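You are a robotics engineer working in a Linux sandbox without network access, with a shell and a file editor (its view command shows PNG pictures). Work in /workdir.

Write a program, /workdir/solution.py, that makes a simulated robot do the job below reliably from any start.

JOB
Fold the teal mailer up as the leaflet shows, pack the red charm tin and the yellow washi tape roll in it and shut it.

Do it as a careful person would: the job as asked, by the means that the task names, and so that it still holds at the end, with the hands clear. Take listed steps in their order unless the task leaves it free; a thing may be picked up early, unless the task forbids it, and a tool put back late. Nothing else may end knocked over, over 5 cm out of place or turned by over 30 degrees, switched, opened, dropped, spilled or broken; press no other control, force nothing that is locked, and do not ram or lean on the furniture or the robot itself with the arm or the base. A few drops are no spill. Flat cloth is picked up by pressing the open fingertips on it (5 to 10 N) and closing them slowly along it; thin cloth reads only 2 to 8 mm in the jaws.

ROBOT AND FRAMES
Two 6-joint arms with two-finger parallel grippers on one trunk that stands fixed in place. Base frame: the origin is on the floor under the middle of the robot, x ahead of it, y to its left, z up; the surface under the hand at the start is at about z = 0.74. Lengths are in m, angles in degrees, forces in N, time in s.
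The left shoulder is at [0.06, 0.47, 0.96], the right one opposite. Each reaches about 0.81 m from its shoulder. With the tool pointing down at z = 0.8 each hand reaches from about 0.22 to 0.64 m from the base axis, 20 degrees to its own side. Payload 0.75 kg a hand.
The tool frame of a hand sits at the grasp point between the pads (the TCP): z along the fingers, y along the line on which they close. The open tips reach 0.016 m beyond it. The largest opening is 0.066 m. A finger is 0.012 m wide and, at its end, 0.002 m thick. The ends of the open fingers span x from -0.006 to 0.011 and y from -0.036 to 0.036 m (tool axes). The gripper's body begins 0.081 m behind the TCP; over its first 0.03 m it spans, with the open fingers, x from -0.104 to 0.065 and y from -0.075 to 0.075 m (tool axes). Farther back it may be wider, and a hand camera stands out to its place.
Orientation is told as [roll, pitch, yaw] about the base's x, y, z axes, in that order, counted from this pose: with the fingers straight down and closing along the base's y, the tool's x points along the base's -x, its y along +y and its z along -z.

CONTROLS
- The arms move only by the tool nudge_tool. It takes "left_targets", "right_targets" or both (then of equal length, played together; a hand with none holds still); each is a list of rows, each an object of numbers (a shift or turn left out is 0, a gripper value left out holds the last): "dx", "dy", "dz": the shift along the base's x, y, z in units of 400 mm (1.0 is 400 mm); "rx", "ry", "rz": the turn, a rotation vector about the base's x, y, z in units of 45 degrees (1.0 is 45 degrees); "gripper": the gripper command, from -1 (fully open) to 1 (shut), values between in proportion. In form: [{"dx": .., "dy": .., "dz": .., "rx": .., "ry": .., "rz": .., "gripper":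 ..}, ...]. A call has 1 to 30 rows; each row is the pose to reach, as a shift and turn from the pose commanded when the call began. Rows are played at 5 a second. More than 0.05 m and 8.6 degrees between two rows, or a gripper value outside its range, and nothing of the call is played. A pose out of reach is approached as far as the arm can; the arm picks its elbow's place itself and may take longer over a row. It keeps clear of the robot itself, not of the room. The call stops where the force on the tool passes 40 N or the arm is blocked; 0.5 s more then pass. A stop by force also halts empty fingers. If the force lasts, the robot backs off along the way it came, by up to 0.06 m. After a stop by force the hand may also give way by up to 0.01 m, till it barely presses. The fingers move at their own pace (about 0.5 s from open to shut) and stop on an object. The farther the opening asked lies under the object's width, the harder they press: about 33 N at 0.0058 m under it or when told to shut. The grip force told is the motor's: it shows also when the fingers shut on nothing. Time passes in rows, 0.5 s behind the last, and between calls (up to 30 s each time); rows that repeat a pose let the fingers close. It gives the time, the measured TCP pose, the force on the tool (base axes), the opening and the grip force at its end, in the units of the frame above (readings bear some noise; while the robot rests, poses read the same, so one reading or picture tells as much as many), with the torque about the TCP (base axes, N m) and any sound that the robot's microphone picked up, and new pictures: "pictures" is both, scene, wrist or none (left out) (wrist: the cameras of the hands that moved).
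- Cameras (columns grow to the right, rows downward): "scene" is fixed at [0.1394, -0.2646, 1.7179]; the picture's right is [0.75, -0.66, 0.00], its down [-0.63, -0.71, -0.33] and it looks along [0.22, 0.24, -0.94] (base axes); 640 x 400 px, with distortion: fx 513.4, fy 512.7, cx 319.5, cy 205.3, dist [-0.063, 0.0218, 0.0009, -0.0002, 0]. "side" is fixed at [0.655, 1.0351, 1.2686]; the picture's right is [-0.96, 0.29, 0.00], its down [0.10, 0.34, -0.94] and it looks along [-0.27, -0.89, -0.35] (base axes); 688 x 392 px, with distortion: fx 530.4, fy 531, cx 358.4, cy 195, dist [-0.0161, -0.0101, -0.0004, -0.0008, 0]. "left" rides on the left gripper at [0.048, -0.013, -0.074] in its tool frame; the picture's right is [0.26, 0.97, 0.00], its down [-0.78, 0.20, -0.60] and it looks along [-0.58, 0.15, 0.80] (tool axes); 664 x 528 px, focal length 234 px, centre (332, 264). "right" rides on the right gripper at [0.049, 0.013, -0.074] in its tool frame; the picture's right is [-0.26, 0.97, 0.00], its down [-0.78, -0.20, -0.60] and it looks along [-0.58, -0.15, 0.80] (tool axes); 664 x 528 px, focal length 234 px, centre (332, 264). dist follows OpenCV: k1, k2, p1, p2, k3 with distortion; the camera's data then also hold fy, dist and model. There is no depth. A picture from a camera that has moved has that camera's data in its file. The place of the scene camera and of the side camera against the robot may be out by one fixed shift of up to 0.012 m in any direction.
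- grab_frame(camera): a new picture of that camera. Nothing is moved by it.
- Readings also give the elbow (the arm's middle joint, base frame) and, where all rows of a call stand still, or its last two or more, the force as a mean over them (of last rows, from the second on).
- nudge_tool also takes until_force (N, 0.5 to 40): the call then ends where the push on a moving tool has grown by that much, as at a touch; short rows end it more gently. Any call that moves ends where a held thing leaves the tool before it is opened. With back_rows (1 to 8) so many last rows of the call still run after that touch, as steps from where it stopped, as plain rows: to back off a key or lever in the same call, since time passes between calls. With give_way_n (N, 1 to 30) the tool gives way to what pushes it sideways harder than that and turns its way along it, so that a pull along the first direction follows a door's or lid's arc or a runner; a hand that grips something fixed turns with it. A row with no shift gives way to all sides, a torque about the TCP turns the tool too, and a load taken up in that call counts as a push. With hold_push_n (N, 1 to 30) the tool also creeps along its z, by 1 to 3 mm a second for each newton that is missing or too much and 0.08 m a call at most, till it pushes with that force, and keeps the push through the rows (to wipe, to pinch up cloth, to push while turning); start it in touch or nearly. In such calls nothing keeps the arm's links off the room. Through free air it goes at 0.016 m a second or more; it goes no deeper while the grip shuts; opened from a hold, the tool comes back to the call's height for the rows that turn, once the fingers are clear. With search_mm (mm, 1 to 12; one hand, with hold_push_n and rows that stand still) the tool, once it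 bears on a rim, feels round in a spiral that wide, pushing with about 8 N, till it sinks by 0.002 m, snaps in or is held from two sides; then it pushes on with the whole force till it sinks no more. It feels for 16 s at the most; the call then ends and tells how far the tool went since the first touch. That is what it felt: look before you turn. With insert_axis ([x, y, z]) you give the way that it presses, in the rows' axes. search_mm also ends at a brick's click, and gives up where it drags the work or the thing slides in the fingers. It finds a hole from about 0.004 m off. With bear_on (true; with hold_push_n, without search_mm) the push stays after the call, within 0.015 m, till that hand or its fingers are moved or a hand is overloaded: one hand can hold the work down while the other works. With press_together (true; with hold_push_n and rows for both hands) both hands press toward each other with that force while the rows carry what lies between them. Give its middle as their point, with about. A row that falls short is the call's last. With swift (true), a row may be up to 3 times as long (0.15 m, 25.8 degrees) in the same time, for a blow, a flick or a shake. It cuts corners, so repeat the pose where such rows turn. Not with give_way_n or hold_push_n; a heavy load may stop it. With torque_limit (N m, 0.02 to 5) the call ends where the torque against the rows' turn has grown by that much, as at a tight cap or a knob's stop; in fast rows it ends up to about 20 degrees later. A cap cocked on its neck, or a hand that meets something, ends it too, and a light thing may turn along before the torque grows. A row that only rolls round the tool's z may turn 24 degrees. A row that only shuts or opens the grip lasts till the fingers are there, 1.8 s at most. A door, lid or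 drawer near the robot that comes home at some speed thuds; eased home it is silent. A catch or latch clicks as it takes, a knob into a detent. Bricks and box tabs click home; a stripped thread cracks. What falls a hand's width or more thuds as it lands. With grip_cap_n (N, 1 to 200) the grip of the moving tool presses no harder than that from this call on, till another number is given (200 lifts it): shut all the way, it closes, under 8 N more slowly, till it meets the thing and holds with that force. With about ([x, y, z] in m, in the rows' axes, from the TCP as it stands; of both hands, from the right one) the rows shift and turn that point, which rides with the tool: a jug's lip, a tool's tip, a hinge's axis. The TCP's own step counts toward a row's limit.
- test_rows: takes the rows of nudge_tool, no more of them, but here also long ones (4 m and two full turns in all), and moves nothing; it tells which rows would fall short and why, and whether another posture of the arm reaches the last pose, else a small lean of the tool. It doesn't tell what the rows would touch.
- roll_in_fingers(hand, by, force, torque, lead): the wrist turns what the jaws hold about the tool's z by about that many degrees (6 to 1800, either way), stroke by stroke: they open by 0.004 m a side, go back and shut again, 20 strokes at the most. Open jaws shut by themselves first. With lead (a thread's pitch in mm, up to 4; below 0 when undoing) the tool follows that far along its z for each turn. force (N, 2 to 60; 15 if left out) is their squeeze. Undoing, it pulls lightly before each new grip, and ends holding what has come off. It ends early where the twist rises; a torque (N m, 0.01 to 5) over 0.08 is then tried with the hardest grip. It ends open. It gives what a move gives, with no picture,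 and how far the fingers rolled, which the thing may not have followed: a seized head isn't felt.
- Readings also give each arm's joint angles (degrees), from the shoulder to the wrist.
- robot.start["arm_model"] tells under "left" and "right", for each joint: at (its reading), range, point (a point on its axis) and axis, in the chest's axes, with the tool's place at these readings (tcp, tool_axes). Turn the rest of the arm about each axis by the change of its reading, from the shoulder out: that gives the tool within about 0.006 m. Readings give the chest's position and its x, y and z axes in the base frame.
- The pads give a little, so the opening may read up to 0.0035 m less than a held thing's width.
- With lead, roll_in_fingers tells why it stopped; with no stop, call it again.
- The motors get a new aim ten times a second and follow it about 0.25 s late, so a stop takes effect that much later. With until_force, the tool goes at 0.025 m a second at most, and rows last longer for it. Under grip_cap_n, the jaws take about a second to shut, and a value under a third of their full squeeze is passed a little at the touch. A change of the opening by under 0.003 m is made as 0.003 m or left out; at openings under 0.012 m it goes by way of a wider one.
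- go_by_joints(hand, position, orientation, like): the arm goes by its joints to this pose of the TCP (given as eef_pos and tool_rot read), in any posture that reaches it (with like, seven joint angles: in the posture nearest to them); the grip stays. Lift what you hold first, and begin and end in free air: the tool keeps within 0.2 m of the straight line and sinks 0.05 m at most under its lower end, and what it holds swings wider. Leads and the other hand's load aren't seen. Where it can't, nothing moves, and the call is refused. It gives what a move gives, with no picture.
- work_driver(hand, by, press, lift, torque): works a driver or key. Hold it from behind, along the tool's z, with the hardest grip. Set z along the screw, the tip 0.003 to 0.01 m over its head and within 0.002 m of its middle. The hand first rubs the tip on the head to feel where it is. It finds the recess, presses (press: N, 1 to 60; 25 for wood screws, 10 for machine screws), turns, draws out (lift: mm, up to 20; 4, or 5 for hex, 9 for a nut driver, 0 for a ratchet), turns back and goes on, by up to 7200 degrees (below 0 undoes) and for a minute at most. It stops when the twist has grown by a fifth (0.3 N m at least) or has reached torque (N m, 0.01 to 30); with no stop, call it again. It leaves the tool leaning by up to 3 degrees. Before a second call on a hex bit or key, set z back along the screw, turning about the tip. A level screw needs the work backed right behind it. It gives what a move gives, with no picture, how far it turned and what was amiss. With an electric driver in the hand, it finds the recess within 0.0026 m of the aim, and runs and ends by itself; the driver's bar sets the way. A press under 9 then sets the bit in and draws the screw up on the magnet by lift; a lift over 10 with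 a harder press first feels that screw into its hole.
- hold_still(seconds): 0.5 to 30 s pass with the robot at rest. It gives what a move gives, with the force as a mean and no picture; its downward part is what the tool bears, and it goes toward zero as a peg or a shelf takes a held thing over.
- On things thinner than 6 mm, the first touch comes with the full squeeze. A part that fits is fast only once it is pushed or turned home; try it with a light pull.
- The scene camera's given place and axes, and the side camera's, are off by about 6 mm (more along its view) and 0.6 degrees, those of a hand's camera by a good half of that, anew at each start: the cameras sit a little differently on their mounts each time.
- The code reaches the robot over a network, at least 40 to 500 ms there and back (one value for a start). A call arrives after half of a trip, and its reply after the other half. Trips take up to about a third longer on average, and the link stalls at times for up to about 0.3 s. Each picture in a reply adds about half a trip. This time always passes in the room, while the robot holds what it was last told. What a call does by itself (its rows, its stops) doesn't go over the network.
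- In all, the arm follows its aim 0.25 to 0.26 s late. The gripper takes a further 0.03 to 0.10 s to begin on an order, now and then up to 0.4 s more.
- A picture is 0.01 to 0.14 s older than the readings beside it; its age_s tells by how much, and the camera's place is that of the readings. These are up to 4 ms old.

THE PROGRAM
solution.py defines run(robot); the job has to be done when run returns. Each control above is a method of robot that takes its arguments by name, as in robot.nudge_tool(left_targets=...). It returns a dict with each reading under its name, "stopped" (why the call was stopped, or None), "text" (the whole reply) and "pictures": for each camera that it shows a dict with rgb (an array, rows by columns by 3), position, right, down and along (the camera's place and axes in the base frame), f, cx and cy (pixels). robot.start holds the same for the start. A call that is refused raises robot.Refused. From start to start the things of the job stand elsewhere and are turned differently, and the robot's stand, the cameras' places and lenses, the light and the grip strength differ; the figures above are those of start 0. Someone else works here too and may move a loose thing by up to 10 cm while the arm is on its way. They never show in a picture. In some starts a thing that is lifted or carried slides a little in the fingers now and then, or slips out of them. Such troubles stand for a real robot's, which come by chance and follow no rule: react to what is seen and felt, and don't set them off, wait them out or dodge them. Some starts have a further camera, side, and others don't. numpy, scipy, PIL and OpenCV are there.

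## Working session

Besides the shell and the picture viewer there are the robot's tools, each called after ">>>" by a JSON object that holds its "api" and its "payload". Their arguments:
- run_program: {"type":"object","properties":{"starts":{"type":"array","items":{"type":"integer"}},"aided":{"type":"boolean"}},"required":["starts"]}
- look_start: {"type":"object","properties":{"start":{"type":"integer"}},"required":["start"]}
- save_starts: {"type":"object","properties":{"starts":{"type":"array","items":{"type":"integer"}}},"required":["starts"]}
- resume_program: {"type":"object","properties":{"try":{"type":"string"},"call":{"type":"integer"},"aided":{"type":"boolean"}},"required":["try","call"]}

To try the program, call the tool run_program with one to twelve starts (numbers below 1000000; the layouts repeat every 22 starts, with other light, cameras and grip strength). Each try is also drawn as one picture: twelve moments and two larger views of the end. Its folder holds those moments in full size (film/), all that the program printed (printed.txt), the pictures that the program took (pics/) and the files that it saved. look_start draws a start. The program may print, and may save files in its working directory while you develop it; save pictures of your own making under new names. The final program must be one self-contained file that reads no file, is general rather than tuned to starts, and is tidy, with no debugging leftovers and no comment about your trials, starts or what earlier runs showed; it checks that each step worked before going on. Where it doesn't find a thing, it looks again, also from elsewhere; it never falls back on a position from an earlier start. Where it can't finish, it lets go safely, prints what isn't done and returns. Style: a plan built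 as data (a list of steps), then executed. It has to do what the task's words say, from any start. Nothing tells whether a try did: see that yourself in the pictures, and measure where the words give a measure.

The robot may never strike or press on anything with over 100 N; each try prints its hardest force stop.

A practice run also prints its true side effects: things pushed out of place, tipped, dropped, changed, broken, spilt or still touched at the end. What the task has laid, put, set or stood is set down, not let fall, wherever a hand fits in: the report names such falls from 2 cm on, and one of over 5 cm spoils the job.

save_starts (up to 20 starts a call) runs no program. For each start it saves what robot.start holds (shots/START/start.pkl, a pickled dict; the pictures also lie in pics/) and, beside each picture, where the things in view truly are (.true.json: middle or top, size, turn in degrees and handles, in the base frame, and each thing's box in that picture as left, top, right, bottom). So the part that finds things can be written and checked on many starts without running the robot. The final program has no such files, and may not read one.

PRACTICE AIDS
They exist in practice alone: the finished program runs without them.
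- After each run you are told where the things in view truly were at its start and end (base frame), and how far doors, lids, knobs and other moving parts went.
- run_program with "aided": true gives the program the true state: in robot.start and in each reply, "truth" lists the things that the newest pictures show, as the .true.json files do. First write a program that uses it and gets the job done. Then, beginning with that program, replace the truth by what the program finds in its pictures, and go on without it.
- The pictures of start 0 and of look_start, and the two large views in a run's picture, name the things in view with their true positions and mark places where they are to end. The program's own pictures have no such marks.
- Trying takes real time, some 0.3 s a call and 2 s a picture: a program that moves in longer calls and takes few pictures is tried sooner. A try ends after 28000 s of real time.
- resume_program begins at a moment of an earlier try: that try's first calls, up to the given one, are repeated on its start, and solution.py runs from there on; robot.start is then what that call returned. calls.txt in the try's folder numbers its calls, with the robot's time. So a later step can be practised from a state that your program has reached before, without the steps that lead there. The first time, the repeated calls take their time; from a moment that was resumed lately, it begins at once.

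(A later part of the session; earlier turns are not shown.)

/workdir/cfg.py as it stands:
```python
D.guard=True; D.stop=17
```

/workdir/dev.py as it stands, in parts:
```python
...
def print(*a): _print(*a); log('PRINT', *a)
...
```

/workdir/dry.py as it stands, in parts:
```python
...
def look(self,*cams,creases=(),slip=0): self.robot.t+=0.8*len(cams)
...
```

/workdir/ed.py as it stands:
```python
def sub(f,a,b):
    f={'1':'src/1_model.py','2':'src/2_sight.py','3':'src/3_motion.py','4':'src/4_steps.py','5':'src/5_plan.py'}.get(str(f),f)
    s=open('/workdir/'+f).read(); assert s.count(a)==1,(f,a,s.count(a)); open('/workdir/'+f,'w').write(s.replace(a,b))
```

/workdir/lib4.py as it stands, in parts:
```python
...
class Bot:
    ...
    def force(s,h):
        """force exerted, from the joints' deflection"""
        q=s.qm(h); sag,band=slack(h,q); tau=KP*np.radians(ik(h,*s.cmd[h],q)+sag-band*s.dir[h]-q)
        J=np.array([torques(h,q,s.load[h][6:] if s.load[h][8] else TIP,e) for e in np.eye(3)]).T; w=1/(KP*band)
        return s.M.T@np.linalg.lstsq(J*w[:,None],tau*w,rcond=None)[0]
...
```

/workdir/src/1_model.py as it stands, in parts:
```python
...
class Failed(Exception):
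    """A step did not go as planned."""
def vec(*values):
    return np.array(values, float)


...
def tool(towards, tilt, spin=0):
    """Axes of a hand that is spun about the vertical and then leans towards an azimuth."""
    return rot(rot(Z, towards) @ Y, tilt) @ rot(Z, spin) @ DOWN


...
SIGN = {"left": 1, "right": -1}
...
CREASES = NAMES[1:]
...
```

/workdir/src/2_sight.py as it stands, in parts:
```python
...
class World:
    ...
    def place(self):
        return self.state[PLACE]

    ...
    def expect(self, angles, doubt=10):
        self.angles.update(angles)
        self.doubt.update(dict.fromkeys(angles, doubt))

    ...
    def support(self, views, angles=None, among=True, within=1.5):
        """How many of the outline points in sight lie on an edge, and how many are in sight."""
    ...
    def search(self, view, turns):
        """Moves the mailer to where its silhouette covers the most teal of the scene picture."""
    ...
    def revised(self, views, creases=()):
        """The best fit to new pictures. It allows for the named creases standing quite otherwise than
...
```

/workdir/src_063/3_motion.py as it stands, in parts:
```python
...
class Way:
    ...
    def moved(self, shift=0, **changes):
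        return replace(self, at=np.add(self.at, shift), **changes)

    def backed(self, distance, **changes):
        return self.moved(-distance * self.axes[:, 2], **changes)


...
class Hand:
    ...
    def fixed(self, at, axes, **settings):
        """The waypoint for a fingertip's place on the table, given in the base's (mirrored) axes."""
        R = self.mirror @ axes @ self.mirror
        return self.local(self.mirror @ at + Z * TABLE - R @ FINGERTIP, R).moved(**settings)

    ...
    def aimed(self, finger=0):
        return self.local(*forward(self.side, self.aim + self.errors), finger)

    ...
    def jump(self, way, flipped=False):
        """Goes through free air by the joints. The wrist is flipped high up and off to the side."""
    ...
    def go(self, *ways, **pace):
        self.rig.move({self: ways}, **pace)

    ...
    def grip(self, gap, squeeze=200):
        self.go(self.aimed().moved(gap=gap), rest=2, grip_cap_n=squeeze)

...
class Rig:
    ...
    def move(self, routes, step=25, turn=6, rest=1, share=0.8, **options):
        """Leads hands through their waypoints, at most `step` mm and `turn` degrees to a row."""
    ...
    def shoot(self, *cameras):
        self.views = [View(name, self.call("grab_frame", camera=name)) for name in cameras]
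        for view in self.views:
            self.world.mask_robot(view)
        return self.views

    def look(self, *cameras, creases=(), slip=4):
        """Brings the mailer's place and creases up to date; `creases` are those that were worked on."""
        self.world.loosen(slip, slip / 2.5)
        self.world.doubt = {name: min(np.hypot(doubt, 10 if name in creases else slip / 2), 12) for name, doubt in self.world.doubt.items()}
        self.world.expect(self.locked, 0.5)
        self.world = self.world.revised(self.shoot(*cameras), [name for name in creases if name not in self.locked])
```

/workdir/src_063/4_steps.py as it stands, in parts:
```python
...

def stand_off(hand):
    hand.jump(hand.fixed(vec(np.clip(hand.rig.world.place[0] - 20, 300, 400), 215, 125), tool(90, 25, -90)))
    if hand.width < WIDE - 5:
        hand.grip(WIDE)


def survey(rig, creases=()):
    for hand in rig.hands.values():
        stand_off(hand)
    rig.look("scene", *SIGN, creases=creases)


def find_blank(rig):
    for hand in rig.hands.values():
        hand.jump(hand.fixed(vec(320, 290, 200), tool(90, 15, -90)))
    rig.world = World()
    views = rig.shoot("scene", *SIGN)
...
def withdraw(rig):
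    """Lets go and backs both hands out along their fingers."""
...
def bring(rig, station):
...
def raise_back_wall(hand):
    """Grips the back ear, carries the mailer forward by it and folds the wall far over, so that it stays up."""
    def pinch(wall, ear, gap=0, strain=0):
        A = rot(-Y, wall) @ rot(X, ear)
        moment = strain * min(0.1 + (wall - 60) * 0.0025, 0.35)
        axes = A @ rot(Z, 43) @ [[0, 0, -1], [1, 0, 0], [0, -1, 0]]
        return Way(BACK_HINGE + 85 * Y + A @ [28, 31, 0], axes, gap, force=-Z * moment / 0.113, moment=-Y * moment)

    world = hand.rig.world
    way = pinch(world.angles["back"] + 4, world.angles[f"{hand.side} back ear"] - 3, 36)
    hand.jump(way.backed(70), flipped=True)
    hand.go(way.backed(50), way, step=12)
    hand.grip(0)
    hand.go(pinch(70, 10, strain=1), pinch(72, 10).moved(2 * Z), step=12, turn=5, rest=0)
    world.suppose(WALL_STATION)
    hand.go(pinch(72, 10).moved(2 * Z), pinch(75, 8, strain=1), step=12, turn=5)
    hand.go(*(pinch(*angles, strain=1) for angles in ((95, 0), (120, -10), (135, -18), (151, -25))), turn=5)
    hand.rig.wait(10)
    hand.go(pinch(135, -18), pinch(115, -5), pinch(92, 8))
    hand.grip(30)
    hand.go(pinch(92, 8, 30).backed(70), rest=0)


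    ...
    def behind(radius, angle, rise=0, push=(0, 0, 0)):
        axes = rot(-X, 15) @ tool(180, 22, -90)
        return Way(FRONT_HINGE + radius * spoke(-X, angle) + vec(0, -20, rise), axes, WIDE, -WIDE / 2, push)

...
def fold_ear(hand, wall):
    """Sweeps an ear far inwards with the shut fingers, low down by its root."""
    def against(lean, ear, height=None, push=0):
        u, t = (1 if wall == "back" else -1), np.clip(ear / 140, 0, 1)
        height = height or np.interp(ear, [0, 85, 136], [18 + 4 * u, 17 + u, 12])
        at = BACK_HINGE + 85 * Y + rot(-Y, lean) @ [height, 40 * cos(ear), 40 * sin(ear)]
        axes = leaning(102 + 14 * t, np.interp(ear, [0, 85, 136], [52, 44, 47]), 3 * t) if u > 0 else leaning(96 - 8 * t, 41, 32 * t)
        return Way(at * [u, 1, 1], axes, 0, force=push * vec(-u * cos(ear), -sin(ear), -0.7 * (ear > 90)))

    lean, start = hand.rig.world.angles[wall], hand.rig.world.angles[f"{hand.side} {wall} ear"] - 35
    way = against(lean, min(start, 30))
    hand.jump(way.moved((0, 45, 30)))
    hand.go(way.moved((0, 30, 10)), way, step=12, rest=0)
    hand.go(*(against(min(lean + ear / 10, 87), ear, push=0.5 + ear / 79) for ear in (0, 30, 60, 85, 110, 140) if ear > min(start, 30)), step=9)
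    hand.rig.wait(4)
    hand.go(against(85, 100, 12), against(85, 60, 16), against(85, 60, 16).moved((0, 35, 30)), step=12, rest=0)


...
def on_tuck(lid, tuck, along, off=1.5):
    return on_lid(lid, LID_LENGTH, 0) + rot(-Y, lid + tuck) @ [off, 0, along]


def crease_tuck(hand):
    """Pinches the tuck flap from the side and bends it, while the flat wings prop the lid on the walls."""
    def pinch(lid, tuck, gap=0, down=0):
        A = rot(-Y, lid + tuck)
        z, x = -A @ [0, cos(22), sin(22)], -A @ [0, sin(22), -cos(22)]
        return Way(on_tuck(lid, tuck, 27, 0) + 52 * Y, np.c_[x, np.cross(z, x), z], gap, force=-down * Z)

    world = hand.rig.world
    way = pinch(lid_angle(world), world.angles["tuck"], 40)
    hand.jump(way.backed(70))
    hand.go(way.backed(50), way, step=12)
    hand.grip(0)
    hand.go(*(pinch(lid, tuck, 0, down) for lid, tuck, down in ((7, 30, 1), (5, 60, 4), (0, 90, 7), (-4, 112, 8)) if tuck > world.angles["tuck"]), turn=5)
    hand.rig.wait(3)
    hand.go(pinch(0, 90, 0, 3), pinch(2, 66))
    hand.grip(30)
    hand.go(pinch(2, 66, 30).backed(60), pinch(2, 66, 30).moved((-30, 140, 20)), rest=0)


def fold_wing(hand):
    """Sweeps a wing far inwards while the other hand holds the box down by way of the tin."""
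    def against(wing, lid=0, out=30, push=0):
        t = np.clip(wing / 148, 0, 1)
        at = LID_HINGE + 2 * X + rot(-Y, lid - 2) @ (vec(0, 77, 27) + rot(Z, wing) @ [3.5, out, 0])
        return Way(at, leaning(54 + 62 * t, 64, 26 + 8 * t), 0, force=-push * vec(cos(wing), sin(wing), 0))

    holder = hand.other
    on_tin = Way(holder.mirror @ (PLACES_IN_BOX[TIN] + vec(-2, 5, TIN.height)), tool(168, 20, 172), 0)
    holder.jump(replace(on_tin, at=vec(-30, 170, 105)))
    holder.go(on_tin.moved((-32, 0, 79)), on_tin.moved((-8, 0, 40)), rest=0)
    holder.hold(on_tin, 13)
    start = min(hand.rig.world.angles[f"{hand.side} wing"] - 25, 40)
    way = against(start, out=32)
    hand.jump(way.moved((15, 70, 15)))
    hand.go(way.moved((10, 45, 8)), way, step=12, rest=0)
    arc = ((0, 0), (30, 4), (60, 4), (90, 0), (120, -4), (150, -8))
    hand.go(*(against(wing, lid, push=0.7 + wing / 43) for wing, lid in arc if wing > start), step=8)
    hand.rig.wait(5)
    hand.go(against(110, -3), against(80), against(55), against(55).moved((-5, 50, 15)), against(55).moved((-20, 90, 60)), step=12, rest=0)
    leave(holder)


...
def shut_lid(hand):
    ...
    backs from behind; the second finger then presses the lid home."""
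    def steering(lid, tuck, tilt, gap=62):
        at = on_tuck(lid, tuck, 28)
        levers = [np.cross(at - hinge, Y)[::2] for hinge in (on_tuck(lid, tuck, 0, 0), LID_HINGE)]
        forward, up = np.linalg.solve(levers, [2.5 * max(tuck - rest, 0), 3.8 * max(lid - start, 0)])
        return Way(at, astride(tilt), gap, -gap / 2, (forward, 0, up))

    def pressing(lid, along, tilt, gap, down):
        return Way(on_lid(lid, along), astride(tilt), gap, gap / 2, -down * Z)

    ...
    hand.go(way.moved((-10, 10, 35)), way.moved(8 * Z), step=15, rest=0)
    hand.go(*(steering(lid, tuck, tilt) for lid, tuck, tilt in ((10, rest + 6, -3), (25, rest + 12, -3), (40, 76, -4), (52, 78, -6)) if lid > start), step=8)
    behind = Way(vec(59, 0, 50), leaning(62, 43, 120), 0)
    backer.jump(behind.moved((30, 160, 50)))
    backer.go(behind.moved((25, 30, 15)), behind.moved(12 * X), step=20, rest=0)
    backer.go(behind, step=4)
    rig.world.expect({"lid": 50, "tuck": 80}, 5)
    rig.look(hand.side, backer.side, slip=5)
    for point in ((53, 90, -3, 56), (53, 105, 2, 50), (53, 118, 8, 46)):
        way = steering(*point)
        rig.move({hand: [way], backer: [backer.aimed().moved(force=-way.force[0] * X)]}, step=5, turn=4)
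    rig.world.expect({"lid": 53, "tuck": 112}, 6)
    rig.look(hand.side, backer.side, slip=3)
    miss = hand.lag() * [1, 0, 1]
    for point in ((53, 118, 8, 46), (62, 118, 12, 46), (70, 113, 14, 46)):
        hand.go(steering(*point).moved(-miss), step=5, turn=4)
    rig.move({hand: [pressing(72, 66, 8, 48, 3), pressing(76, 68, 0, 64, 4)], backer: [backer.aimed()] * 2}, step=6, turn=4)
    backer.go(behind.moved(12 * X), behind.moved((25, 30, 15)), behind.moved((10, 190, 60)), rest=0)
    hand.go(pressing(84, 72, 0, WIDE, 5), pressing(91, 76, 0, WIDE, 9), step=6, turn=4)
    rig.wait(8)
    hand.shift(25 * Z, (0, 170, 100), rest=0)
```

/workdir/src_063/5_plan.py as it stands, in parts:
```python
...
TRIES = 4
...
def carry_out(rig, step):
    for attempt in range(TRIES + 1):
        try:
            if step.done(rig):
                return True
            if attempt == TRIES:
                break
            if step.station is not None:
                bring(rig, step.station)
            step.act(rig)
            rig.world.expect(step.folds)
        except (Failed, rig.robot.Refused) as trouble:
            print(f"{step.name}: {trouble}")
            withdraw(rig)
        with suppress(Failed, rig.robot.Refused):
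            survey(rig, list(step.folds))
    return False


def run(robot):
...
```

View /workdir/v/a.png

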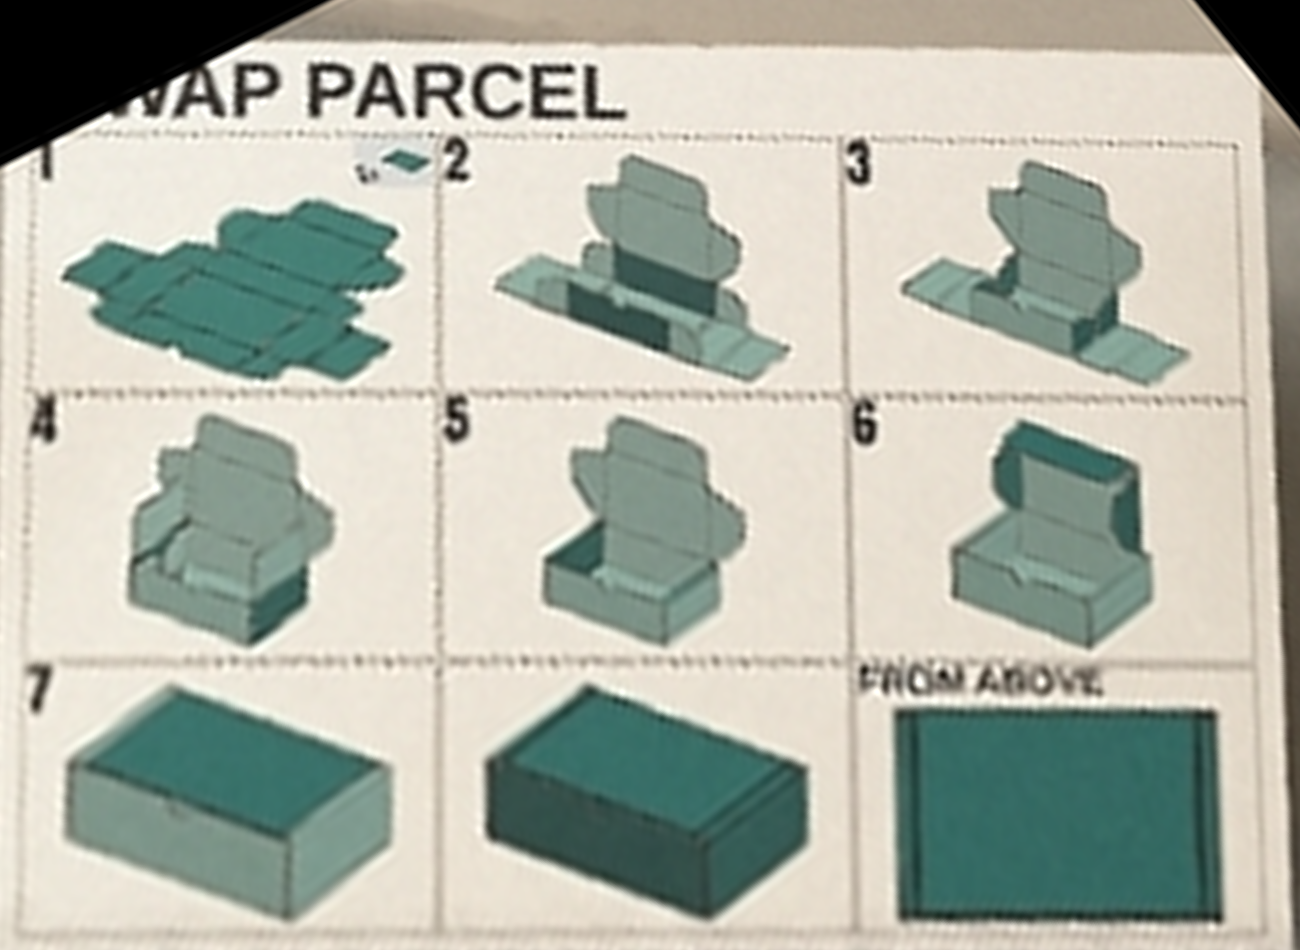

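```bash
cd /workdir; awk '/##### 4/,/##### 5/' runs/055_start7/log.txt | cut -c1-150; echo; awk '/##### 4/,/##### 5/' runs/055_start0/log.txt | cut -c1-150 | tail -16
```

```text
##### 4 tip the back wall up
57 91s drag/jump left | -8,1,1  |  
58 94s drag/jump right | -8,1,1  |  
59 96s drag/touch l:e(0,1,0) w0 4N r:e(1,-1,0) w0 3N | -8,1,1  |  
60 98s drag/touch l:e(-2,2,2) w0 21N r:e(-3,0,-1) w0 12N | -8,1,1  |  
61 102s bring/drag l:e(17,11,1) w0 21N r:e(2,0,1) w0 11N | -42,-101,-12  |  
62 104s bring/drag l:e(1,2,-2) w0 5N r:e(-1,0,1) w0 5N | -42,-101,-12  |  
63 107s stand_off/jump left | 11,19,1  |  
64 108s stand_off/grip l:e(1,1,-1) w66 6N | 11,19,1  |  
65 111s stand_off/jump right | 11,19,1  |  
66 114s stand_off/grip r:e(1,0,0) w66 3N | 11,19,1  |  
69 LOOK slr 315,24,1 err [6.5, 0.2, -0.4] ag [0.85, 0.84, 0.8] 0.8s 
=== 69 surveyed
70 119s drag/jump left | -7,0,0  |  
71 122s drag/jump right | -7,0,0  |  
72 124s drag/touch l:e(-1,-1,2) w0 4N r:e(-2,-1,-1) w0 3N | -7,0,0  |  
73 125s drag/touch l:e(-2,1,2) w0 22N r:e(-3,0,0) w0 17N | -7,0,0  |  
74 128s bring/drag l:e(11,9,0) w0 21N r:e(-1,0,0) w0 9N | -15,-10,-1  |  
75 130s bring/drag l:e(2,0,-2) w0 6N r:e(-1,-1,0) w0 5N | -15,-10,-1  |  
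76 132s stand_off/jump left | 3,9,0  |  
77 134s stand_off/grip l:e(1,0,0) w66 7N | 3,9,0  |  
78 137s stand_off/jump right | 3,9,0  |  
79 140s stand_off/grip r:e(1,0,0) w66 2N | 3,9,0  |  
82 LOOK slr 307,14,-1 err [6.5, -0.3, -0.8] ag [0.81, 0.85, 0.79] 0.8s 
=== 82 surveyed
83 144s hold_down/jump left | -7,0,1  |  
84 146s tip_back_wall/hold_down l:e(-1,-1,0) w0 8N | -7,0,1  |  
85 148s hold/touch l:e(-1,-3,3) w0 3N | -7,0,1  |  
86 149s hold/touch l:e(-1,-1,3) w0 18N | -6,-1,1  |  
87 152s prise/jump right | -6,-1,1  |  
88 LOOK r 308,15,-1 err [6.8, 1.5, -1.2] ag [0.88] 0.4s eRB=1(0)
89 154s tip_back_wall/prise l:e(0,0,0) w0 20N r:e(-1,-1,1) w66 3N | -7,-2,1  |  
90 155s prise/touch l:e(0,0,0) w0 22N r:e(-1,0,-1) w66 4N | -7,-2,1  |  
91 157s prise/touch l:e(0,0,0) w0 19N r:e(-2,0,1) w66 18N | -7,-2,1  |  
92 159s tip_back_wall/prise l:e(0,0,0) w0 20N r:e(-1,2,0) w66 16N | -7,-2,1  |  
93 160s tip_back_wall/prise l:e(0,0,0) w0 20N r:e(1,-1,1) w66 9N | -7,-2,1  | eRB=14 
94 162s tip_back_wall/prise l:e(0,0,0) w0 19N r:e(1,-1,2) w66 7N | -7,-2,1  | eRB=27 
95 164s tip_back_wall/prise l:e(0,0,0) w0 19N r:e(1,-3,4) w66 5N | -7,-2,1  | eRB=41 
96 166s tip_back_wall/prise l:e(1,0,0) w0 23N r:e(1,-1,1) w66 11N | -7,-2,2  | eRB=16 
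97 LOOK r 308,15,-1 err [7.5, 1.5, -1.6] ag [0.88] 0.3s eRB=12(16)
98 169s tip_back_wall/jump right | -7,-2,2  |  
99 170s tip_back_wall/touch l:e(1,0,0) w0 23N r:e(-1,-1,1) w66 6N | -7,-2,2  |  
100 172s tip_back_wall/touch l:e(1,0,0) w0 21N r:e(-1,1,3) w64 27N | -7,-2,2  |  
101 176s carry_out/tip_back_wall l:e(5,2,0) w0 21N r:e(12,9,0) w66 12N | -1,2,6  | B=5 eRB=44 
102 181s carry_out/tip_back_wall l:e(5,2,0) w0 20N r:e(9,9,-3) w66 8N | -1,2,6  | B=53 eRB=99 
103 184s carry_out/tip_back_wall  | -1,2,6  | B=27 eRB=51 
104 189s carry_out/tip_back_wall l:e(5,2,0) w0 21N r:e(1,-1,0) w66 9N | -1,2,6  | eRB=38 
105 191s leave/release l:e(1,0,2) w0 8N | -2,2,6  |  
106 194s tip_back_wall/leave l:e(-1,-1,0) w0 7N | -2,2,6  |  
107 196s stand_off/jump left | -2,2,6  |  
108 198s stand_off/grip l:e(0,-1,0) w66 2N | -2,2,6  |  
109 200s stand_off/jump right | -2,2,6  |  
112 LOOK slr 313,17,4 err [6.6, -0.1, -0.9] ag [0.82, 0.86, 0.82] 1.6s B=26 eRB=38(38)
=== 112 surveyed
113 206s drag/jump left | -7,0,1  |  
114 208s drag/jump right | -7,0,1  |  
115 210s drag/touch l:e(-1,-1,-1) w0 4N r:e(-2,0,2) w0 3N | -7,0,1  |  
116 212s drag/touch l:e(-2,1,2) w0 21N r:e(-3,2,1) w0 19N | -7,0,1  |  
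117 214s bring/drag l:e(4,4,0) w0 16N r:e(0,1,0) w0 10N | -17,-8,-3  |  
118 216s bring/drag l:e(1,0,-2) w0 5N r:e(0,-1,-2) w0 5N | -17,-8,-3  |  
119 219s stand_off/jump left | -1,4,1  |  
120 221s stand_off/grip l:e(1,1,0) w66 7N | -1,4,1  |  
121 223s stand_off/jump right | -1,4,1  |  
122 225s stand_off/grip r:e(1,1,1) w66 7N | -1,4,1  |  
125 LOOK slr 302,9,0 err [5.9, -0.3, -0.6] ag [0.84, 0.86, 0.8] 0.8s 
=== 125 surveyed
126 229s hold_down/jump left | -6,0,1  |  
127 232s tip_back_wall/hold_down l:e(0,0,2) w0 7N | -6,0,1  |  
128 233s hold/touch l:e(2,-2,3) w0 3N | -6,0,1  |  
129 235s hold/touch l:e(1,0,3) w0 18N | -6,-1,1  |  
130 238s prise/jump right | -6,-1,1  |  
131 LOOK r 302,9,0 err [6.5, 1.1, -0.6] ag [0.83] 0.4s eRB=37(39)
132 241s tip_back_wall/jump right | -6,-2,1  |  
133 242s tip_back_wall/touch l:e(0,0,0) w0 21N r:e(-1,-1,-1) w66 6N | -6,-2,1  |  
134 244s tip_back_wall/touch l:e(1,0,0) w0 20N r:e(-1,0,3) w64 30N | -6,-2,1  |  
135 247s carry_out/tip_back_wall l:e(1,0,0) w0 19N r:e(3,0,3) w66 9N | -5,-1,2  | B=34 eRB=48 
136 253s carry_out/tip_back_wall l:e(0,-1,2) w0 23N r:e(7,11,-8) w66 18N | -6,-3,1 tilt1 | B=87 oL=2 wR=-10 
137 256s carry_out/tip_back_wall  | -6,-3,1 tilt1 |  
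138 261s carry_out/tip_back_wall l:e(2,0,0) w0 22N r:e(1,1,2) w66 8N | -3,0,3  | B=43 wR=1 
139 263s leave/release l:e(-1,1,1) w0 7N | -3,0,3  |  
140 266s tip_back_wall/leave l:e(1,0,2) w0 7N | -3,0,3  |  
141 267s stand_off/jump left | -3,0,3  |  
142 269s stand_off/grip l:e(1,0,0) w66 6N | -3,0,3  |  
143 271s stand_off/jump right | -3,0,3  |  
146 LOOK slr 305,9,2 err [6.3, -0.4, -0.6] ag [0.81, 0.84, 0.81] 1.4s B=41 eRB=48(48)
=== 146 surveyed
##### 5 raise the back wall

84 LOOK r 298,-6,3 err [-1.0, 2.9, -0.4] ag [0.89] 0.4s eRB=13(16)
85 128s tip_back_wall/jump right | 1,-3,0  |  
86 129s tip_back_wall/touch l:e(0,-2,0) w0 19N r:e(0,1,1) w66 8N | 1,-3,0  |  
87 130s tip_back_wall/touch l:e(0,-2,0) w0 18N r:e(0,1,1) w65 26N | 1,-3,0  |  
88 134s carry_out/tip_back_wall l:e(3,0,0) w0 18N r:e(9,11,1) w66 12N | 5,1,3  | B=6 eRB=43 
89 139s carry_out/tip_back_wall l:e(3,1,0) w0 21N r:e(15,14,-1) w66 13N | 5,1,3  | B=86 
90 142s carry_out/tip_back_wall  | 5,2,3  |  
91 147s carry_out/tip_back_wall l:e(3,0,0) w0 22N r:e(1,1,0) w66 9N | 5,1,3  | B=42 eRB=23 
92 148s leave/release l:e(2,-1,2) w0 10N | 5,1,3  |  
93 152s tip_back_wall/leave l:e(-1,0,1) w0 8N | 5,1,3  |  
94 153s stand_off/jump left | 5,1,3  |  
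95 155s stand_off/grip l:e(0,0,-1) w66 3N | 5,1,3  |  
96 157s stand_off/jump right | 5,1,3  |  
99 LOOK slr 301,-3,7 err [-2.5, 2.2, 0.6] ag [0.78, 0.71, 0.73] 1.2s B=40 eRB=22(23)
=== 99 surveyed
##### 5 raise the back wall
```

```bash
cd /workdir; awk '/##### 7/,/##### 10/' runs/056_start19/log.txt | cut -c1-170; cat smoke.py | head -40
```

```text
##### 7 fold the right ears in
168 267s hold_down/jump left | 0,-4,3  | F=86 B=83 eLF=-18 eLB=-8 eRF=-18 eRB=2 
169 269s fold_ears/hold_down l:e(0,0,2) w0 8N | 0,-4,3  | F=89 
170 270s hold/touch l:e(0,-1,2) w0 9N | 0,-4,3  |  
171 272s hold/touch l:e(0,-1,2) w0 18N | 1,-5,3  |  
172 273s fold_ear/jump right | 1,-5,3  |  
173 275s fold_ears/fold_ear l:e(0,0,0) w0 23N r:e(1,1,1) w0 8N | 1,-5,3  | eRB=7 
174 279s fold_ears/fold_ear l:e(0,-1,0) w0 22N r:e(0,1,-1) w0 8N | 1,-6,3  | B=81 eRB=141 
175 284s fold_ears/fold_ear  | 1,-6,3  |  
176 286s fold_ears/fold_ear l:e(0,-1,0) w0 21N r:e(1,-1,1) w0 9N | 1,-6,3  | eRB=82 
177 288s fold_ear/jump right | 1,-6,3  |  
178 289s fold_ears/fold_ear l:e(0,-1,0) w0 20N r:e(-1,0,0) w0 7N | 1,-6,3  |  
179 294s fold_ears/fold_ear l:e(8,5,0) w0 21N r:e(11,9,0) w0 8N | 11,1,9  | F=72 eRF=160 
180 298s fold_ears/fold_ear  | 11,1,9  |  
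181 301s fold_ears/fold_ear l:e(8,4,0) w0 20N r:e(1,0,0) w0 10N | 11,0,9  | eRF=94 
182 302s carry_out/fold_ears l:e(8,4,0) w0 21N r:e(1,0,1) w0 8N | 11,0,9  |  
183 303s leave/release l:e(3,-1,2) w0 9N | 11,0,9  |  
184 306s fold_ears/leave l:e(0,0,0) w0 8N | 11,0,9  |  
185 308s stand_off/jump left | 11,0,9  |  
186 310s stand_off/grip l:e(0,0,0) w66 7N | 11,0,9  |  
187 311s stand_off/jump right | 11,0,9  |  
188 313s stand_off/grip r:e(-1,0,0) w66 2N | 11,0,9  |  
191 LOOK slr 421,0,10 err [-1.7, -0.5, 0.4] ag [0.81, 0.92, 0.77] 1.8s F=74 B=80 eRF=93(94) eRB=82(82)
=== 191 surveyed
##### 8 fold the left ears in
192 318s drag/jump left | 2,0,0  |  
193 320s drag/jump right | 2,0,0  |  
194 322s drag/touch l:e(0,-1,1) w0 4N r:e(0,-1,1) w0 3N | 2,0,0  |  
195 323s drag/touch l:e(-1,2,2) w0 22N r:e(-1,1,2) w0 20N | 2,0,0  |  
196 325s bring/drag l:e(-6,-4,0) w0 21N r:e(4,6,0) w0 10N | -4,-5,-7  |  
197 327s bring/drag l:e(0,-1,1) w0 6N r:e(1,0,0) w0 5N | -4,-5,-7  |  
198 329s stand_off/jump left | 5,-5,3  |  
199 331s stand_off/grip l:e(1,1,0) w66 9N | 5,-5,3  |  
200 333s stand_off/jump right | 5,-5,3  |  
201 335s stand_off/grip r:e(0,0,0) w66 4N | 5,-5,3  |  
204 LOOK slr 416,-5,3 err [-1.3, -0.2, -0.1] ag [0.81, 0.91, 0.78] 0.7s 
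=== 204 surveyed
205 338s hold_down/jump right | 1,0,0  |  
206 340s fold_ears/hold_down r:e(0,1,1) w0 9N | 1,0,0  |  
207 341s hold/touch r:e(0,0,1) w0 9N | 1,0,0  |  
208 343s hold/touch r:e(1,-2,3) w0 20N | 2,2,0  |  
209 345s fold_ear/jump left | 2,2,0  |  
210 346s fold_ears/fold_ear l:e(2,1,1) w0 7N r:e(0,0,0) w0 24N | 3,2,0  | eLB=-2 
211 351s fold_ears/fold_ear l:e(0,0,-1) w0 8N r:e(0,0,0) w0 21N | 3,2,0  | eLB=145 
212 356s fold_ears/fold_ear  | 3,2,0  |  
213 358s fold_ears/fold_ear l:e(1,0,1) w0 9N r:e(1,-1,0) w0 22N | 3,2,0  | eLB=84 
214 359s fold_ear/jump left | 3,3,0  |  
215 361s fold_ears/fold_ear l:e(-2,8,-4) w0 22N r:e(6,4,0) w0 24N | 10,-3,0  | F=80 eLF=-32 
216 365s fold_ears/fold_ear l:e(-4,-1,-2) w0 7N r:e(7,4,0) w0 22N | 10,-3,0  | F=76 eLF=170 
217 370s fold_ears/fold_ear  | 10,-3,0  |  
218 372s fold_ears/fold_ear l:e(0,0,1) w0 8N r:e(7,4,0) w0 22N | 10,-3,0  | eLF=99 
219 374s carry_out/fold_ears l:e(1,0,1) w0 8N r:e(7,4,0) w0 22N | 10,-3,0  |  
220 375s leave/release r:e(2,-1,2) w0 9N | 10,-2,0  |  
221 378s fold_ears/leave r:e(2,-1,0) w0 10N | 10,-2,0  |  
222 380s stand_off/jump left | 10,-2,0  |  
223 381s stand_off/grip l:e(0,-1,2) w66 5N | 10,-2,0  |  
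224 383s stand_off/jump right | 10,-2,0  |  
225 385s stand_off/grip r:e(-1,1,-1) w66 5N | 10,-2,0  |  
228 LOOK slr 425,-7,3 err [-0.9, -0.2, 0.3] ag [0.91, 0.9, 0.86] 1.8s F=77 B=79 eLF=97(99) eLB=87(84)
=== 228 surveyed
##### 9 straighten the walls
229 389s hold_down/jump right | 1,0,0  |  
230 391s straighten_walls/hold_down r:e(0,0,1) w0 10N | 1,0,0  |  
231 392s hold/touch r:e(1,0,1) w0 9N | 1,0,0  |  
232 394s hold/touch r:e(1,-1,3) w0 21N | 3,1,0  |  
233 396s straighten_walls/jump left | 3,2,0  |  
234 399s carry_out/straighten_walls l:e(0,1,0) w0 8N r:e(0,0,0) w0 22N | 3,2,0  |  
235 401s carry_out/straighten_walls l:e(1,0,2) w0 13N r:e(0,0,0) w0 20N | 3,2,0  | F=92 
236 403s carry_out/straighten_walls l:e(0,0,1) w0 8N r:e(0,0,0) w0 21N | 3,2,0  | F=89 
237 404s straighten_walls/jump left | 3,2,0  |  
238 408s carry_out/straighten_walls l:e(4,1,1) w0 13N r:e(1,-1,0) w0 22N | 3,2,0  | B=92 Lid=10 wL=12 
239 410s carry_out/straighten_walls l:e(2,0,0) w0 11N r:e(1,-1,0) w0 20N | 3,2,0  | B=86 Lid=2 wL=2 
240 411s leave/release r:e(2,-1,2) w0 10N | 4,2,0  |  
241 414s straighten_walls/leave r:e(1,0,1) w0 10N | 4,2,0  |  
242 417s stand_off/jump left | 4,2,0  |  
243 418s stand_off/grip l:e(0,1,0) w66 5N | 4,2,0  |  
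244 420s stand_off/jump right | 4,2,0  |  
245 422s stand_off/grip r:e(-2,0,0) w66 4N | 4,2,0  |  
248 LOOK slr 428,-5,3 err [-1.3, 0.2, 0.4] ag [0.88, 0.9, 0.82] 1.2s F=90 B=85
=== 248 surveyed
##### 10 roll the left side wall in
import runpy,sys,os,pickle,json,glob,numpy as np
os.makedirs('/tmp/s_start19',exist_ok=True); os.chdir('/tmp/s_start19'); os.system('rm -f *')
g=runpy.run_path('/workdir/solution.py'); G=g['run'].__globals__
r=pickle.load(open('/workdir/shots/19/start.pkl','rb')); r['truth']=[x for f in glob.glob('/workdir/shots/19/pics/*.true.json') for x in json.load(open(f))['things']]
rigs=[]; init=G['Rig'].__init__
def i2(s,robot): init(s,robot); rigs.append(s)
G['Rig'].__init__=i2
class R:
    class Refused(Exception): pass
    start=r; w={'left':.066,'right':.066}
    def rep(s,q={}):
        o=dict(r,text='',stopped=None,pictures={})
        for h,H in rigs[0].hands.items():
            a=q.get(h,H.aim); p,A=G['forward'](h,a); o[h+'_eef_pos']=p/1000; o[h+'_tool_rot']=G['Rotation'].from_matrix(A@G['DOWN']).as_euler('xyz',degrees=True); o[h+'_joint angles']=np.insert(a,2,0)
        return o
    def go_by_joints(s,hand,position,orientation,like): json.dumps([position,orientation,like]); return s.rep({hand:np.delete(like,2)})
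    def nudge_tool(s,**k): json.dumps(k); return s.rep()
    def hold_still(s,seconds): return s.rep()
    def grab_frame(s,camera): return dict(r,text='',stopped=None)
G['check_held']=lambda *a:None; b0=G['bring']
def b1(rig,st):
    try: b0(rig,st)
    except G['Failed']: pass
G['bring']=b1
G['TRIES']=int(sys.argv[1]) if len(sys.argv)>1 else 1
G['D'].stop=99; co=G['carry_out']; G['carry_out']=lambda rig,st: co(rig,st) or True
G['run'](R())
```

```bash
cd /workdir; grep -h LOOK runs/05[5-9]*/log.txt runs/06*/log.txt | python3 -c "
import sys,re
r=[]
for l in sys.stdin:
    a=eval(re.search(r'ag (\[.*?\])',l)[1]); r.append((min(a),l.strip()[:150]))
r.sort(); print(len(r)); [print(x[1]) for x in r[:14]]
"; cat dry.py | head -60
```

```text
116
360 LOOK slr 403,266,-61 err [90.8, 61.5, 28.7] ag [0.15, 0.03, 0.1] 5.2s oL=90(90) tL=90(76) iL=90(103)
371 LOOK slr 314,247,-89 err [0.7, 14.4, -0.5] ag [0.57, 0.33, 0.1] 4.3s F=90(86) oL=79(90) tL=85(77) iL=86(102)
352 LOOK l 436,13,-6 err [20.4, 1.6, -3.8] ag [0.2] 1.7s tL=90(73) iL=90(97)
485 LOOK slr 359,-3,2 err [0.1, 0.1, 0.4] ag [0.43, 0.42, 0.46] 3.9s tL=94(52) iL=89(61) wL=86(45) tR=81(53) iR=96(60)
503 LOOK slr 359,-3,3 err [0.3, 0.3, 0.5] ag [0.49, 0.44, 0.48] 3.9s tL=94(52) iL=89(61) wL=13(44) tR=81(53) iR=96(60)
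25 LOOK r 263,-60,9 err [-1.9, 2.0, -0.2] ag [0.5] 0.2s
467 LOOK slr 359,-3,3 err [-0.3, 0.1, 0.7] ag [0.65, 0.68, 0.5] 1.1s tL=94(54) iL=89(66) wL=29(30) tR=80(55) iR=96(62)
449 LOOK slr 364,-3,1 err [1.9, 0.2, 0.1] ag [0.57, 0.51, 0.66] 1.5s T=58 tL=94(46) iL=89(66) eRB=90(84) oR=88(51) tR=81(55) iR=96(62)
505 LOOK slr 332,-2,3 err [-1.6, 1.5, 0.0] ag [0.54, 0.83, 0.77] 2.6s Lid=91(91) T=85(88)
511 LOOK slr 333,-1,3 err [-1.5, 2.0, 0.1] ag [0.54, 0.81, 0.81] 1.1s Lid=91(91) T=88(88)
521 LOOK slr 362,-2,3 err [2.6, 0.6, 0.9] ag [0.57, 0.63, 0.55] 1.2s tL=94(52) iL=89(61) wL=35(44) tR=81(53) iR=96(60)
475 LOOK slr 357,1,0 err [-1.4, 0.2, -0.1] ag [0.73, 0.76, 0.56] 1.2s wR=92(92)
499 LOOK slr 351,-4,-1 err [-1.5, 0.4, 0.8] ag [0.69, 0.78, 0.58] 1.0s Lid=97 T=62
376 LOOK slr 425,-2,0 err [-0.1, 0.6, 0.4] ag [0.84, 0.86, 0.59] 1.6s eLB=95(90) tL=93(70) iL=89(107) wL=-2(1) eRF=77(90) eRB=77(90) oR=88(90) tR=82(7
import glob,sys,pickle,json,inspect
exec(''.join(open(f).read() for f in sorted(glob.glob('/workdir/src/[1-5]_*.py'))))
np.set_printoptions(precision=0,suppress=True,linewidth=200)
from scipy.spatial import cKDTree
def surf(c,n=7):
    s=np.linspace(0,1,n)[:,None,None,None]; return np.unique((c[:,None]*s+c*(1-s)).reshape(-1,3).round(1),axis=0)
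from functools import lru_cache
@lru_cache(None)
def shape(side,w):
    a=w/2; y=-13*SIGN[side]
    F=[np.vstack([cuboid((-3,7),(s*a,s*(a+2)),(16,)),cuboid((-30,20),(s*(a+7),s*(a+33)),(-60,-80))]) for s in (1,-1)]
    return [surf(b) for b in F+[cuboid((-22,22),(-75,75),(-100,-78)),cuboid((-28,28),(-25,25),(-215,-81)),cuboid((-108,-40),(-23,23),(-148,-98)),cuboid((25,65),(y-10,y+10),(-92,-68))]]
def parts(side,q,w):
    p,R=forward(side,q); return [b@R.T+p for b in shape(side,round(w))]+[surf(b,7) for b in bodies(side,q,w)[6:]]
PN=['fing','fing','rail','neck','motor','cam','upper','fore']
def panel_clear(P,world,angles):
    o,R=world.frame(); P=(P-o)@R; best=(999,'')
    for name,faces,(A,t) in zip(NAMES,SLABS,fold(angles).values()):
        d=(((P-t)@A)@faces[:,:3].T+faces[:,3]).max(1).min(); best=min(best,(d,name))
    return best
def slab_clear(P): return np.maximum(P[:,0]-180,np.maximum(P[:,2]-833,780-P[:,2])).min()
def where():
    st=[f.function for f in inspect.stack(0)]; skip={'where','note','check','nudge_tool','go_by_joints','call','play','move','go','swing','jump','shift','grip','touch','hold','release','<lambda>','<genexpr>'}
    return '/'.join([s for s in st if s not in skip][:2][::-1])
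LO=vec(-180,-105,-100,-175,-105,-175); HI=vec(180,70,178,175,126,175)
class Fake:
    class Refused(Exception): pass
    def __init__(s,start):
        s.start=start; s.q={h:joints_read(start,h) for h in SIGN}; s.w={h:66. for h in SIGN}; s.seen={}; s.after={}; s.t=0
    def reply(s):
        r={'text':'','stopped':None}
        for h in SIGN:
            p,R=forward(h,s.q[h]); r[h+'_eef_pos']=p/1000; r[h+'_tool_rot']=Rotation.from_matrix(R@DOWN).as_euler('xyz',degrees=True); r[h+'_joint angles']=np.insert(s.q[h],2,0); r[h+'_width']=s.w[h]/1000
        return r
    def note(s,kind,val,txt=''):
        k=(where(),kind)
        if k not in s.seen or val<s.seen[k][0]: s.seen[k]=(val,txt)
    def check(s,h,q,jump):
        P=parts(h,q,s.w[h]); w=s.rig.world; o=[x for x in SIGN if x!=h][0]; tag='J ' if jump else ''
        m=np.minimum(q-LO,HI-q)
        if m.min()<8: s.note(tag+h[0]+' joint',m.min(),str(q))
        if not jump and abs(q[4])<15: s.note(h[0]+' q6',abs(q[4]))
        d=np.linalg.norm(chain(h,q)[1][3]-shoulder(h))
        if d>560: s.note(tag+h[0]+' reach',-d)
        for k in range(0 if jump else 2,6):
            d,n=panel_clear(P[k],w,w.angles)
            if not jump: d,n=max((d,n),panel_clear(P[k],w,{**w.angles,**s.after}))
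            if d<(14 if jump else 6): s.note(tag+h[0]+' panel',d,PN[k]+' '+n)
            z=P[k][:,2].min()-TABLE
            if z<15: s.note(tag+h[0]+' table',z,PN[k])
        for k in range(6):
            d=slab_clear(P[k])
            if d<12: s.note(tag+h[0]+' slab',d,PN[k])
        d=cKDTree(np.vstack(P)).query(np.vstack(parts(o,s.q[o],s.w[o])))[0].min()
        if d<20: s.note(tag+'arms',d)
    def go_by_joints(s,hand,position,orientation,like):
        q=np.delete(like,2); n=int(np.abs(q-s.q[hand]).max()/12)+2
        for t in np.linspace(0,1,n)[1:]: s.check(hand,s.q[hand]*(1-t)+q*t,True)
        s.t+=1.2+np.abs(q-s.q[hand]).max()/60; s.q[hand]=q; return s.reply()
    def nudge_tool(s,grip_cap_n=0,**kw):
```

```bash
cd /workdir; cat > /tmp/p.py <<'EOF'
from ed import sub
# look: refuse poor fits
sub(3,'''        self.world = self.world.revised(self.shoot(*cameras), [name for name in creases if name not in self.locked])
''','''        world = self.world.revised(self.shoot(*cameras), [name for name in creases if name not in self.locked])
        found, seen = world.support(self.views)
        if found < 0.42 * seen:
            raise Failed("the mailer is not seen where it should be")
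        self.world = world
''')
sub(4,'''def stand_off(hand):
    hand.jump(hand.fixed(vec(np.clip(hand.rig.world.place[0] - 20, 300, 400), 215, 125), tool(90, 25, -90)))
''','''def stand_off(hand, aside=215, height=125):
    hand.jump(hand.fixed(vec(np.clip(hand.rig.world.place[0] - 20, 300, 400), aside, height), tool(90, 25, -90)))
''')
sub(4,'''def survey(rig, creases=()):
    for hand in rig.hands.values():
        stand_off(hand)
    rig.look("scene", *SIGN, creases=creases)
''','''def survey(rig, creases=()):
    """Looks with all cameras; where the mailer is not made out, from farther off and doubting every crease."""
    for vantage in ((), (270, 170), (320, 130)):
        for hand in rig.hands.values():
            stand_off(hand, *vantage)
        with suppress(Failed):
            return rig.look("scene", *SIGN, creases=creases)
        creases = CREASES
    raise Failed("the mailer cannot be made out")
''')
sub(5,'''        try:
            if step.done(rig):
                return True
            if attempt == TRIES:
                break
            if step.station is not None:
                bring(rig, step.station)
            step.act(rig)
            rig.world.expect(step.folds)
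        except (Failed, rig.robot.Refused) as trouble:
            print(f"{step.name}: {trouble}")
            withdraw(rig)
        with suppress(Failed, rig.robot.Refused):
            survey(rig, list(step.folds))
    return False
''','''        try:
            if attempt:
                survey(rig, list(step.folds))
            if step.done(rig):
                return True
            if attempt == TRIES:
                break
            if step.station is not None:
                bring(rig, step.station)
            step.act(rig)
            rig.world.expect(step.folds)
        except (Failed, rig.robot.Refused) as trouble:
            print(f"{step.name}: {trouble}")
            withdraw(rig)
    return False
''')
# looks after the jumps
sub(4,'''    hand.jump(way.backed(70), flipped=True)
''','''    hand.jump(way.backed(70), flipped=True)
    hand.rig.look(hand.side, slip=2)
''')
sub(4,'''    hand.jump(way.moved((0, 45, 30)))
    hand.go(way.moved((0, 30, 10)), way, step=12, rest=0)
''','''    way = way.moved(-12 * X * (wall == "front"))
    hand.jump(way.moved((0, 45, 30)))
    hand.rig.look(hand.side, slip=3)
    hand.go(way.moved((0, 30, 10)), way, step=12, rest=0)
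''')
sub(4,'''    hand.jump(way.backed(70))
    hand.go(way.backed(50), way, step=12)
    hand.grip(0)
    hand.go(*(pinch(lid''','''    hand.jump(way.backed(70))
    hand.rig.look(hand.side, slip=2)
    hand.go(way.backed(50), way, step=12)
    hand.grip(0)
    hand.go(*(pinch(lid''')
sub(4,'''    hand.jump(way.moved((15, 70, 15)))
''','''    hand.jump(way.moved((15, 70, 15)))
    hand.rig.look(hand.side, slip=3)
''')
# lid
sub(4,'''    def steering(lid, tuck, tilt, gap=62):
        at = on_tuck(lid, tuck, 28)
''','''    def steering(lid, tuck, tilt, gap=62, along=28):
        at = on_tuck(lid, tuck, along)
''')
s=open('/workdir/src/4_steps.py').read()
a=s.index('    for point in ((53, 90, -3, 56), (53, 105, 2, 50), (53, 118, 8, 46)):'); b=s.index('    backer.go(behind.moved(12 * X), behind.moved((25, 30, 15))')
s=s[:a]+'''    curling = [steering(*point) for point in ((53, 90, -3, 56), (53, 105, 2, 50), (53, 118, 6, 46))]
    entering = [steering(*point).moved(force=(2, 0, -3.5)) for point in ((62, 116, 9, 46), (70, 113, 15, 46), (76, 112, 13, 46, 20))]
    for way in curling + entering + [pressing(78, 62, 10, 52, 4), pressing(80, 66, 0, 64, 4)]:
        rig.move({hand: [way], backer: [backer.aimed().moved(force=-way.force[0] * X)]}, step=5, turn=4)
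'''+s[b:]
open('/workdir/src/4_steps.py','w').write(s)
EOF
python3 /tmp/p.py 2>&1 || (cp /tmp/p.py ./p_.py; python3 p_.py; rm p_.py); echo "D.guard=False; D.stop=99" > cfg.py; python3 build.py dev.py cfg.py; export OMP_NUM_THREADS=1; timeout 500 python3 dry.py 19 7 18 2>&1 | cut -c1-150 | tail -50
```

```text
1533 lines
7 fold the right ears in 56
8 fold the left ears in 56
9 straighten the walls 42
     straighten_walls arms 19 
10 roll the left side wall in 99
     roll_side/rolling l panel 2 motor left wing
     roll_side/leave arms 20 
     fold_side/latch_side l panel 4 motor left wing
11 roll the right side wall in 99
     raise_side/hold_down l panel 6 rail left top
     raise_side/prise l panel 6 rail left top
     fold_side/raise_side l panel 6 rail left top
     fold_side/roll_side l panel 6 rail left top
     roll_side/rolling l panel 6 rail left top
     roll_side/rolling r panel 2 motor right wing
     roll_side/leave arms 20 
     fold_side/latch_side r panel 4 motor right wing
12 pack the red charm tin 52
13 pack the yellow washi tape roll 26
14 crease the tuck flap 30
15 fold the left wing in 41
16 fold the right wing in 42
17 shut the lid 56
     shut_lid r reach -571 
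610.0767297684149
```

```bash
cd /workdir; export OMP_NUM_THREADS=1; timeout 550 python3 smoke.py 1 2>&1 | tail -8
```

```text
tip the back wall up: the right back ear would not come off the table
raise the front wall: the front would not come off the table
roll the left side wall in: the left inner would not come off the table
roll the right side wall in: the right inner would not come off the table
finished
```

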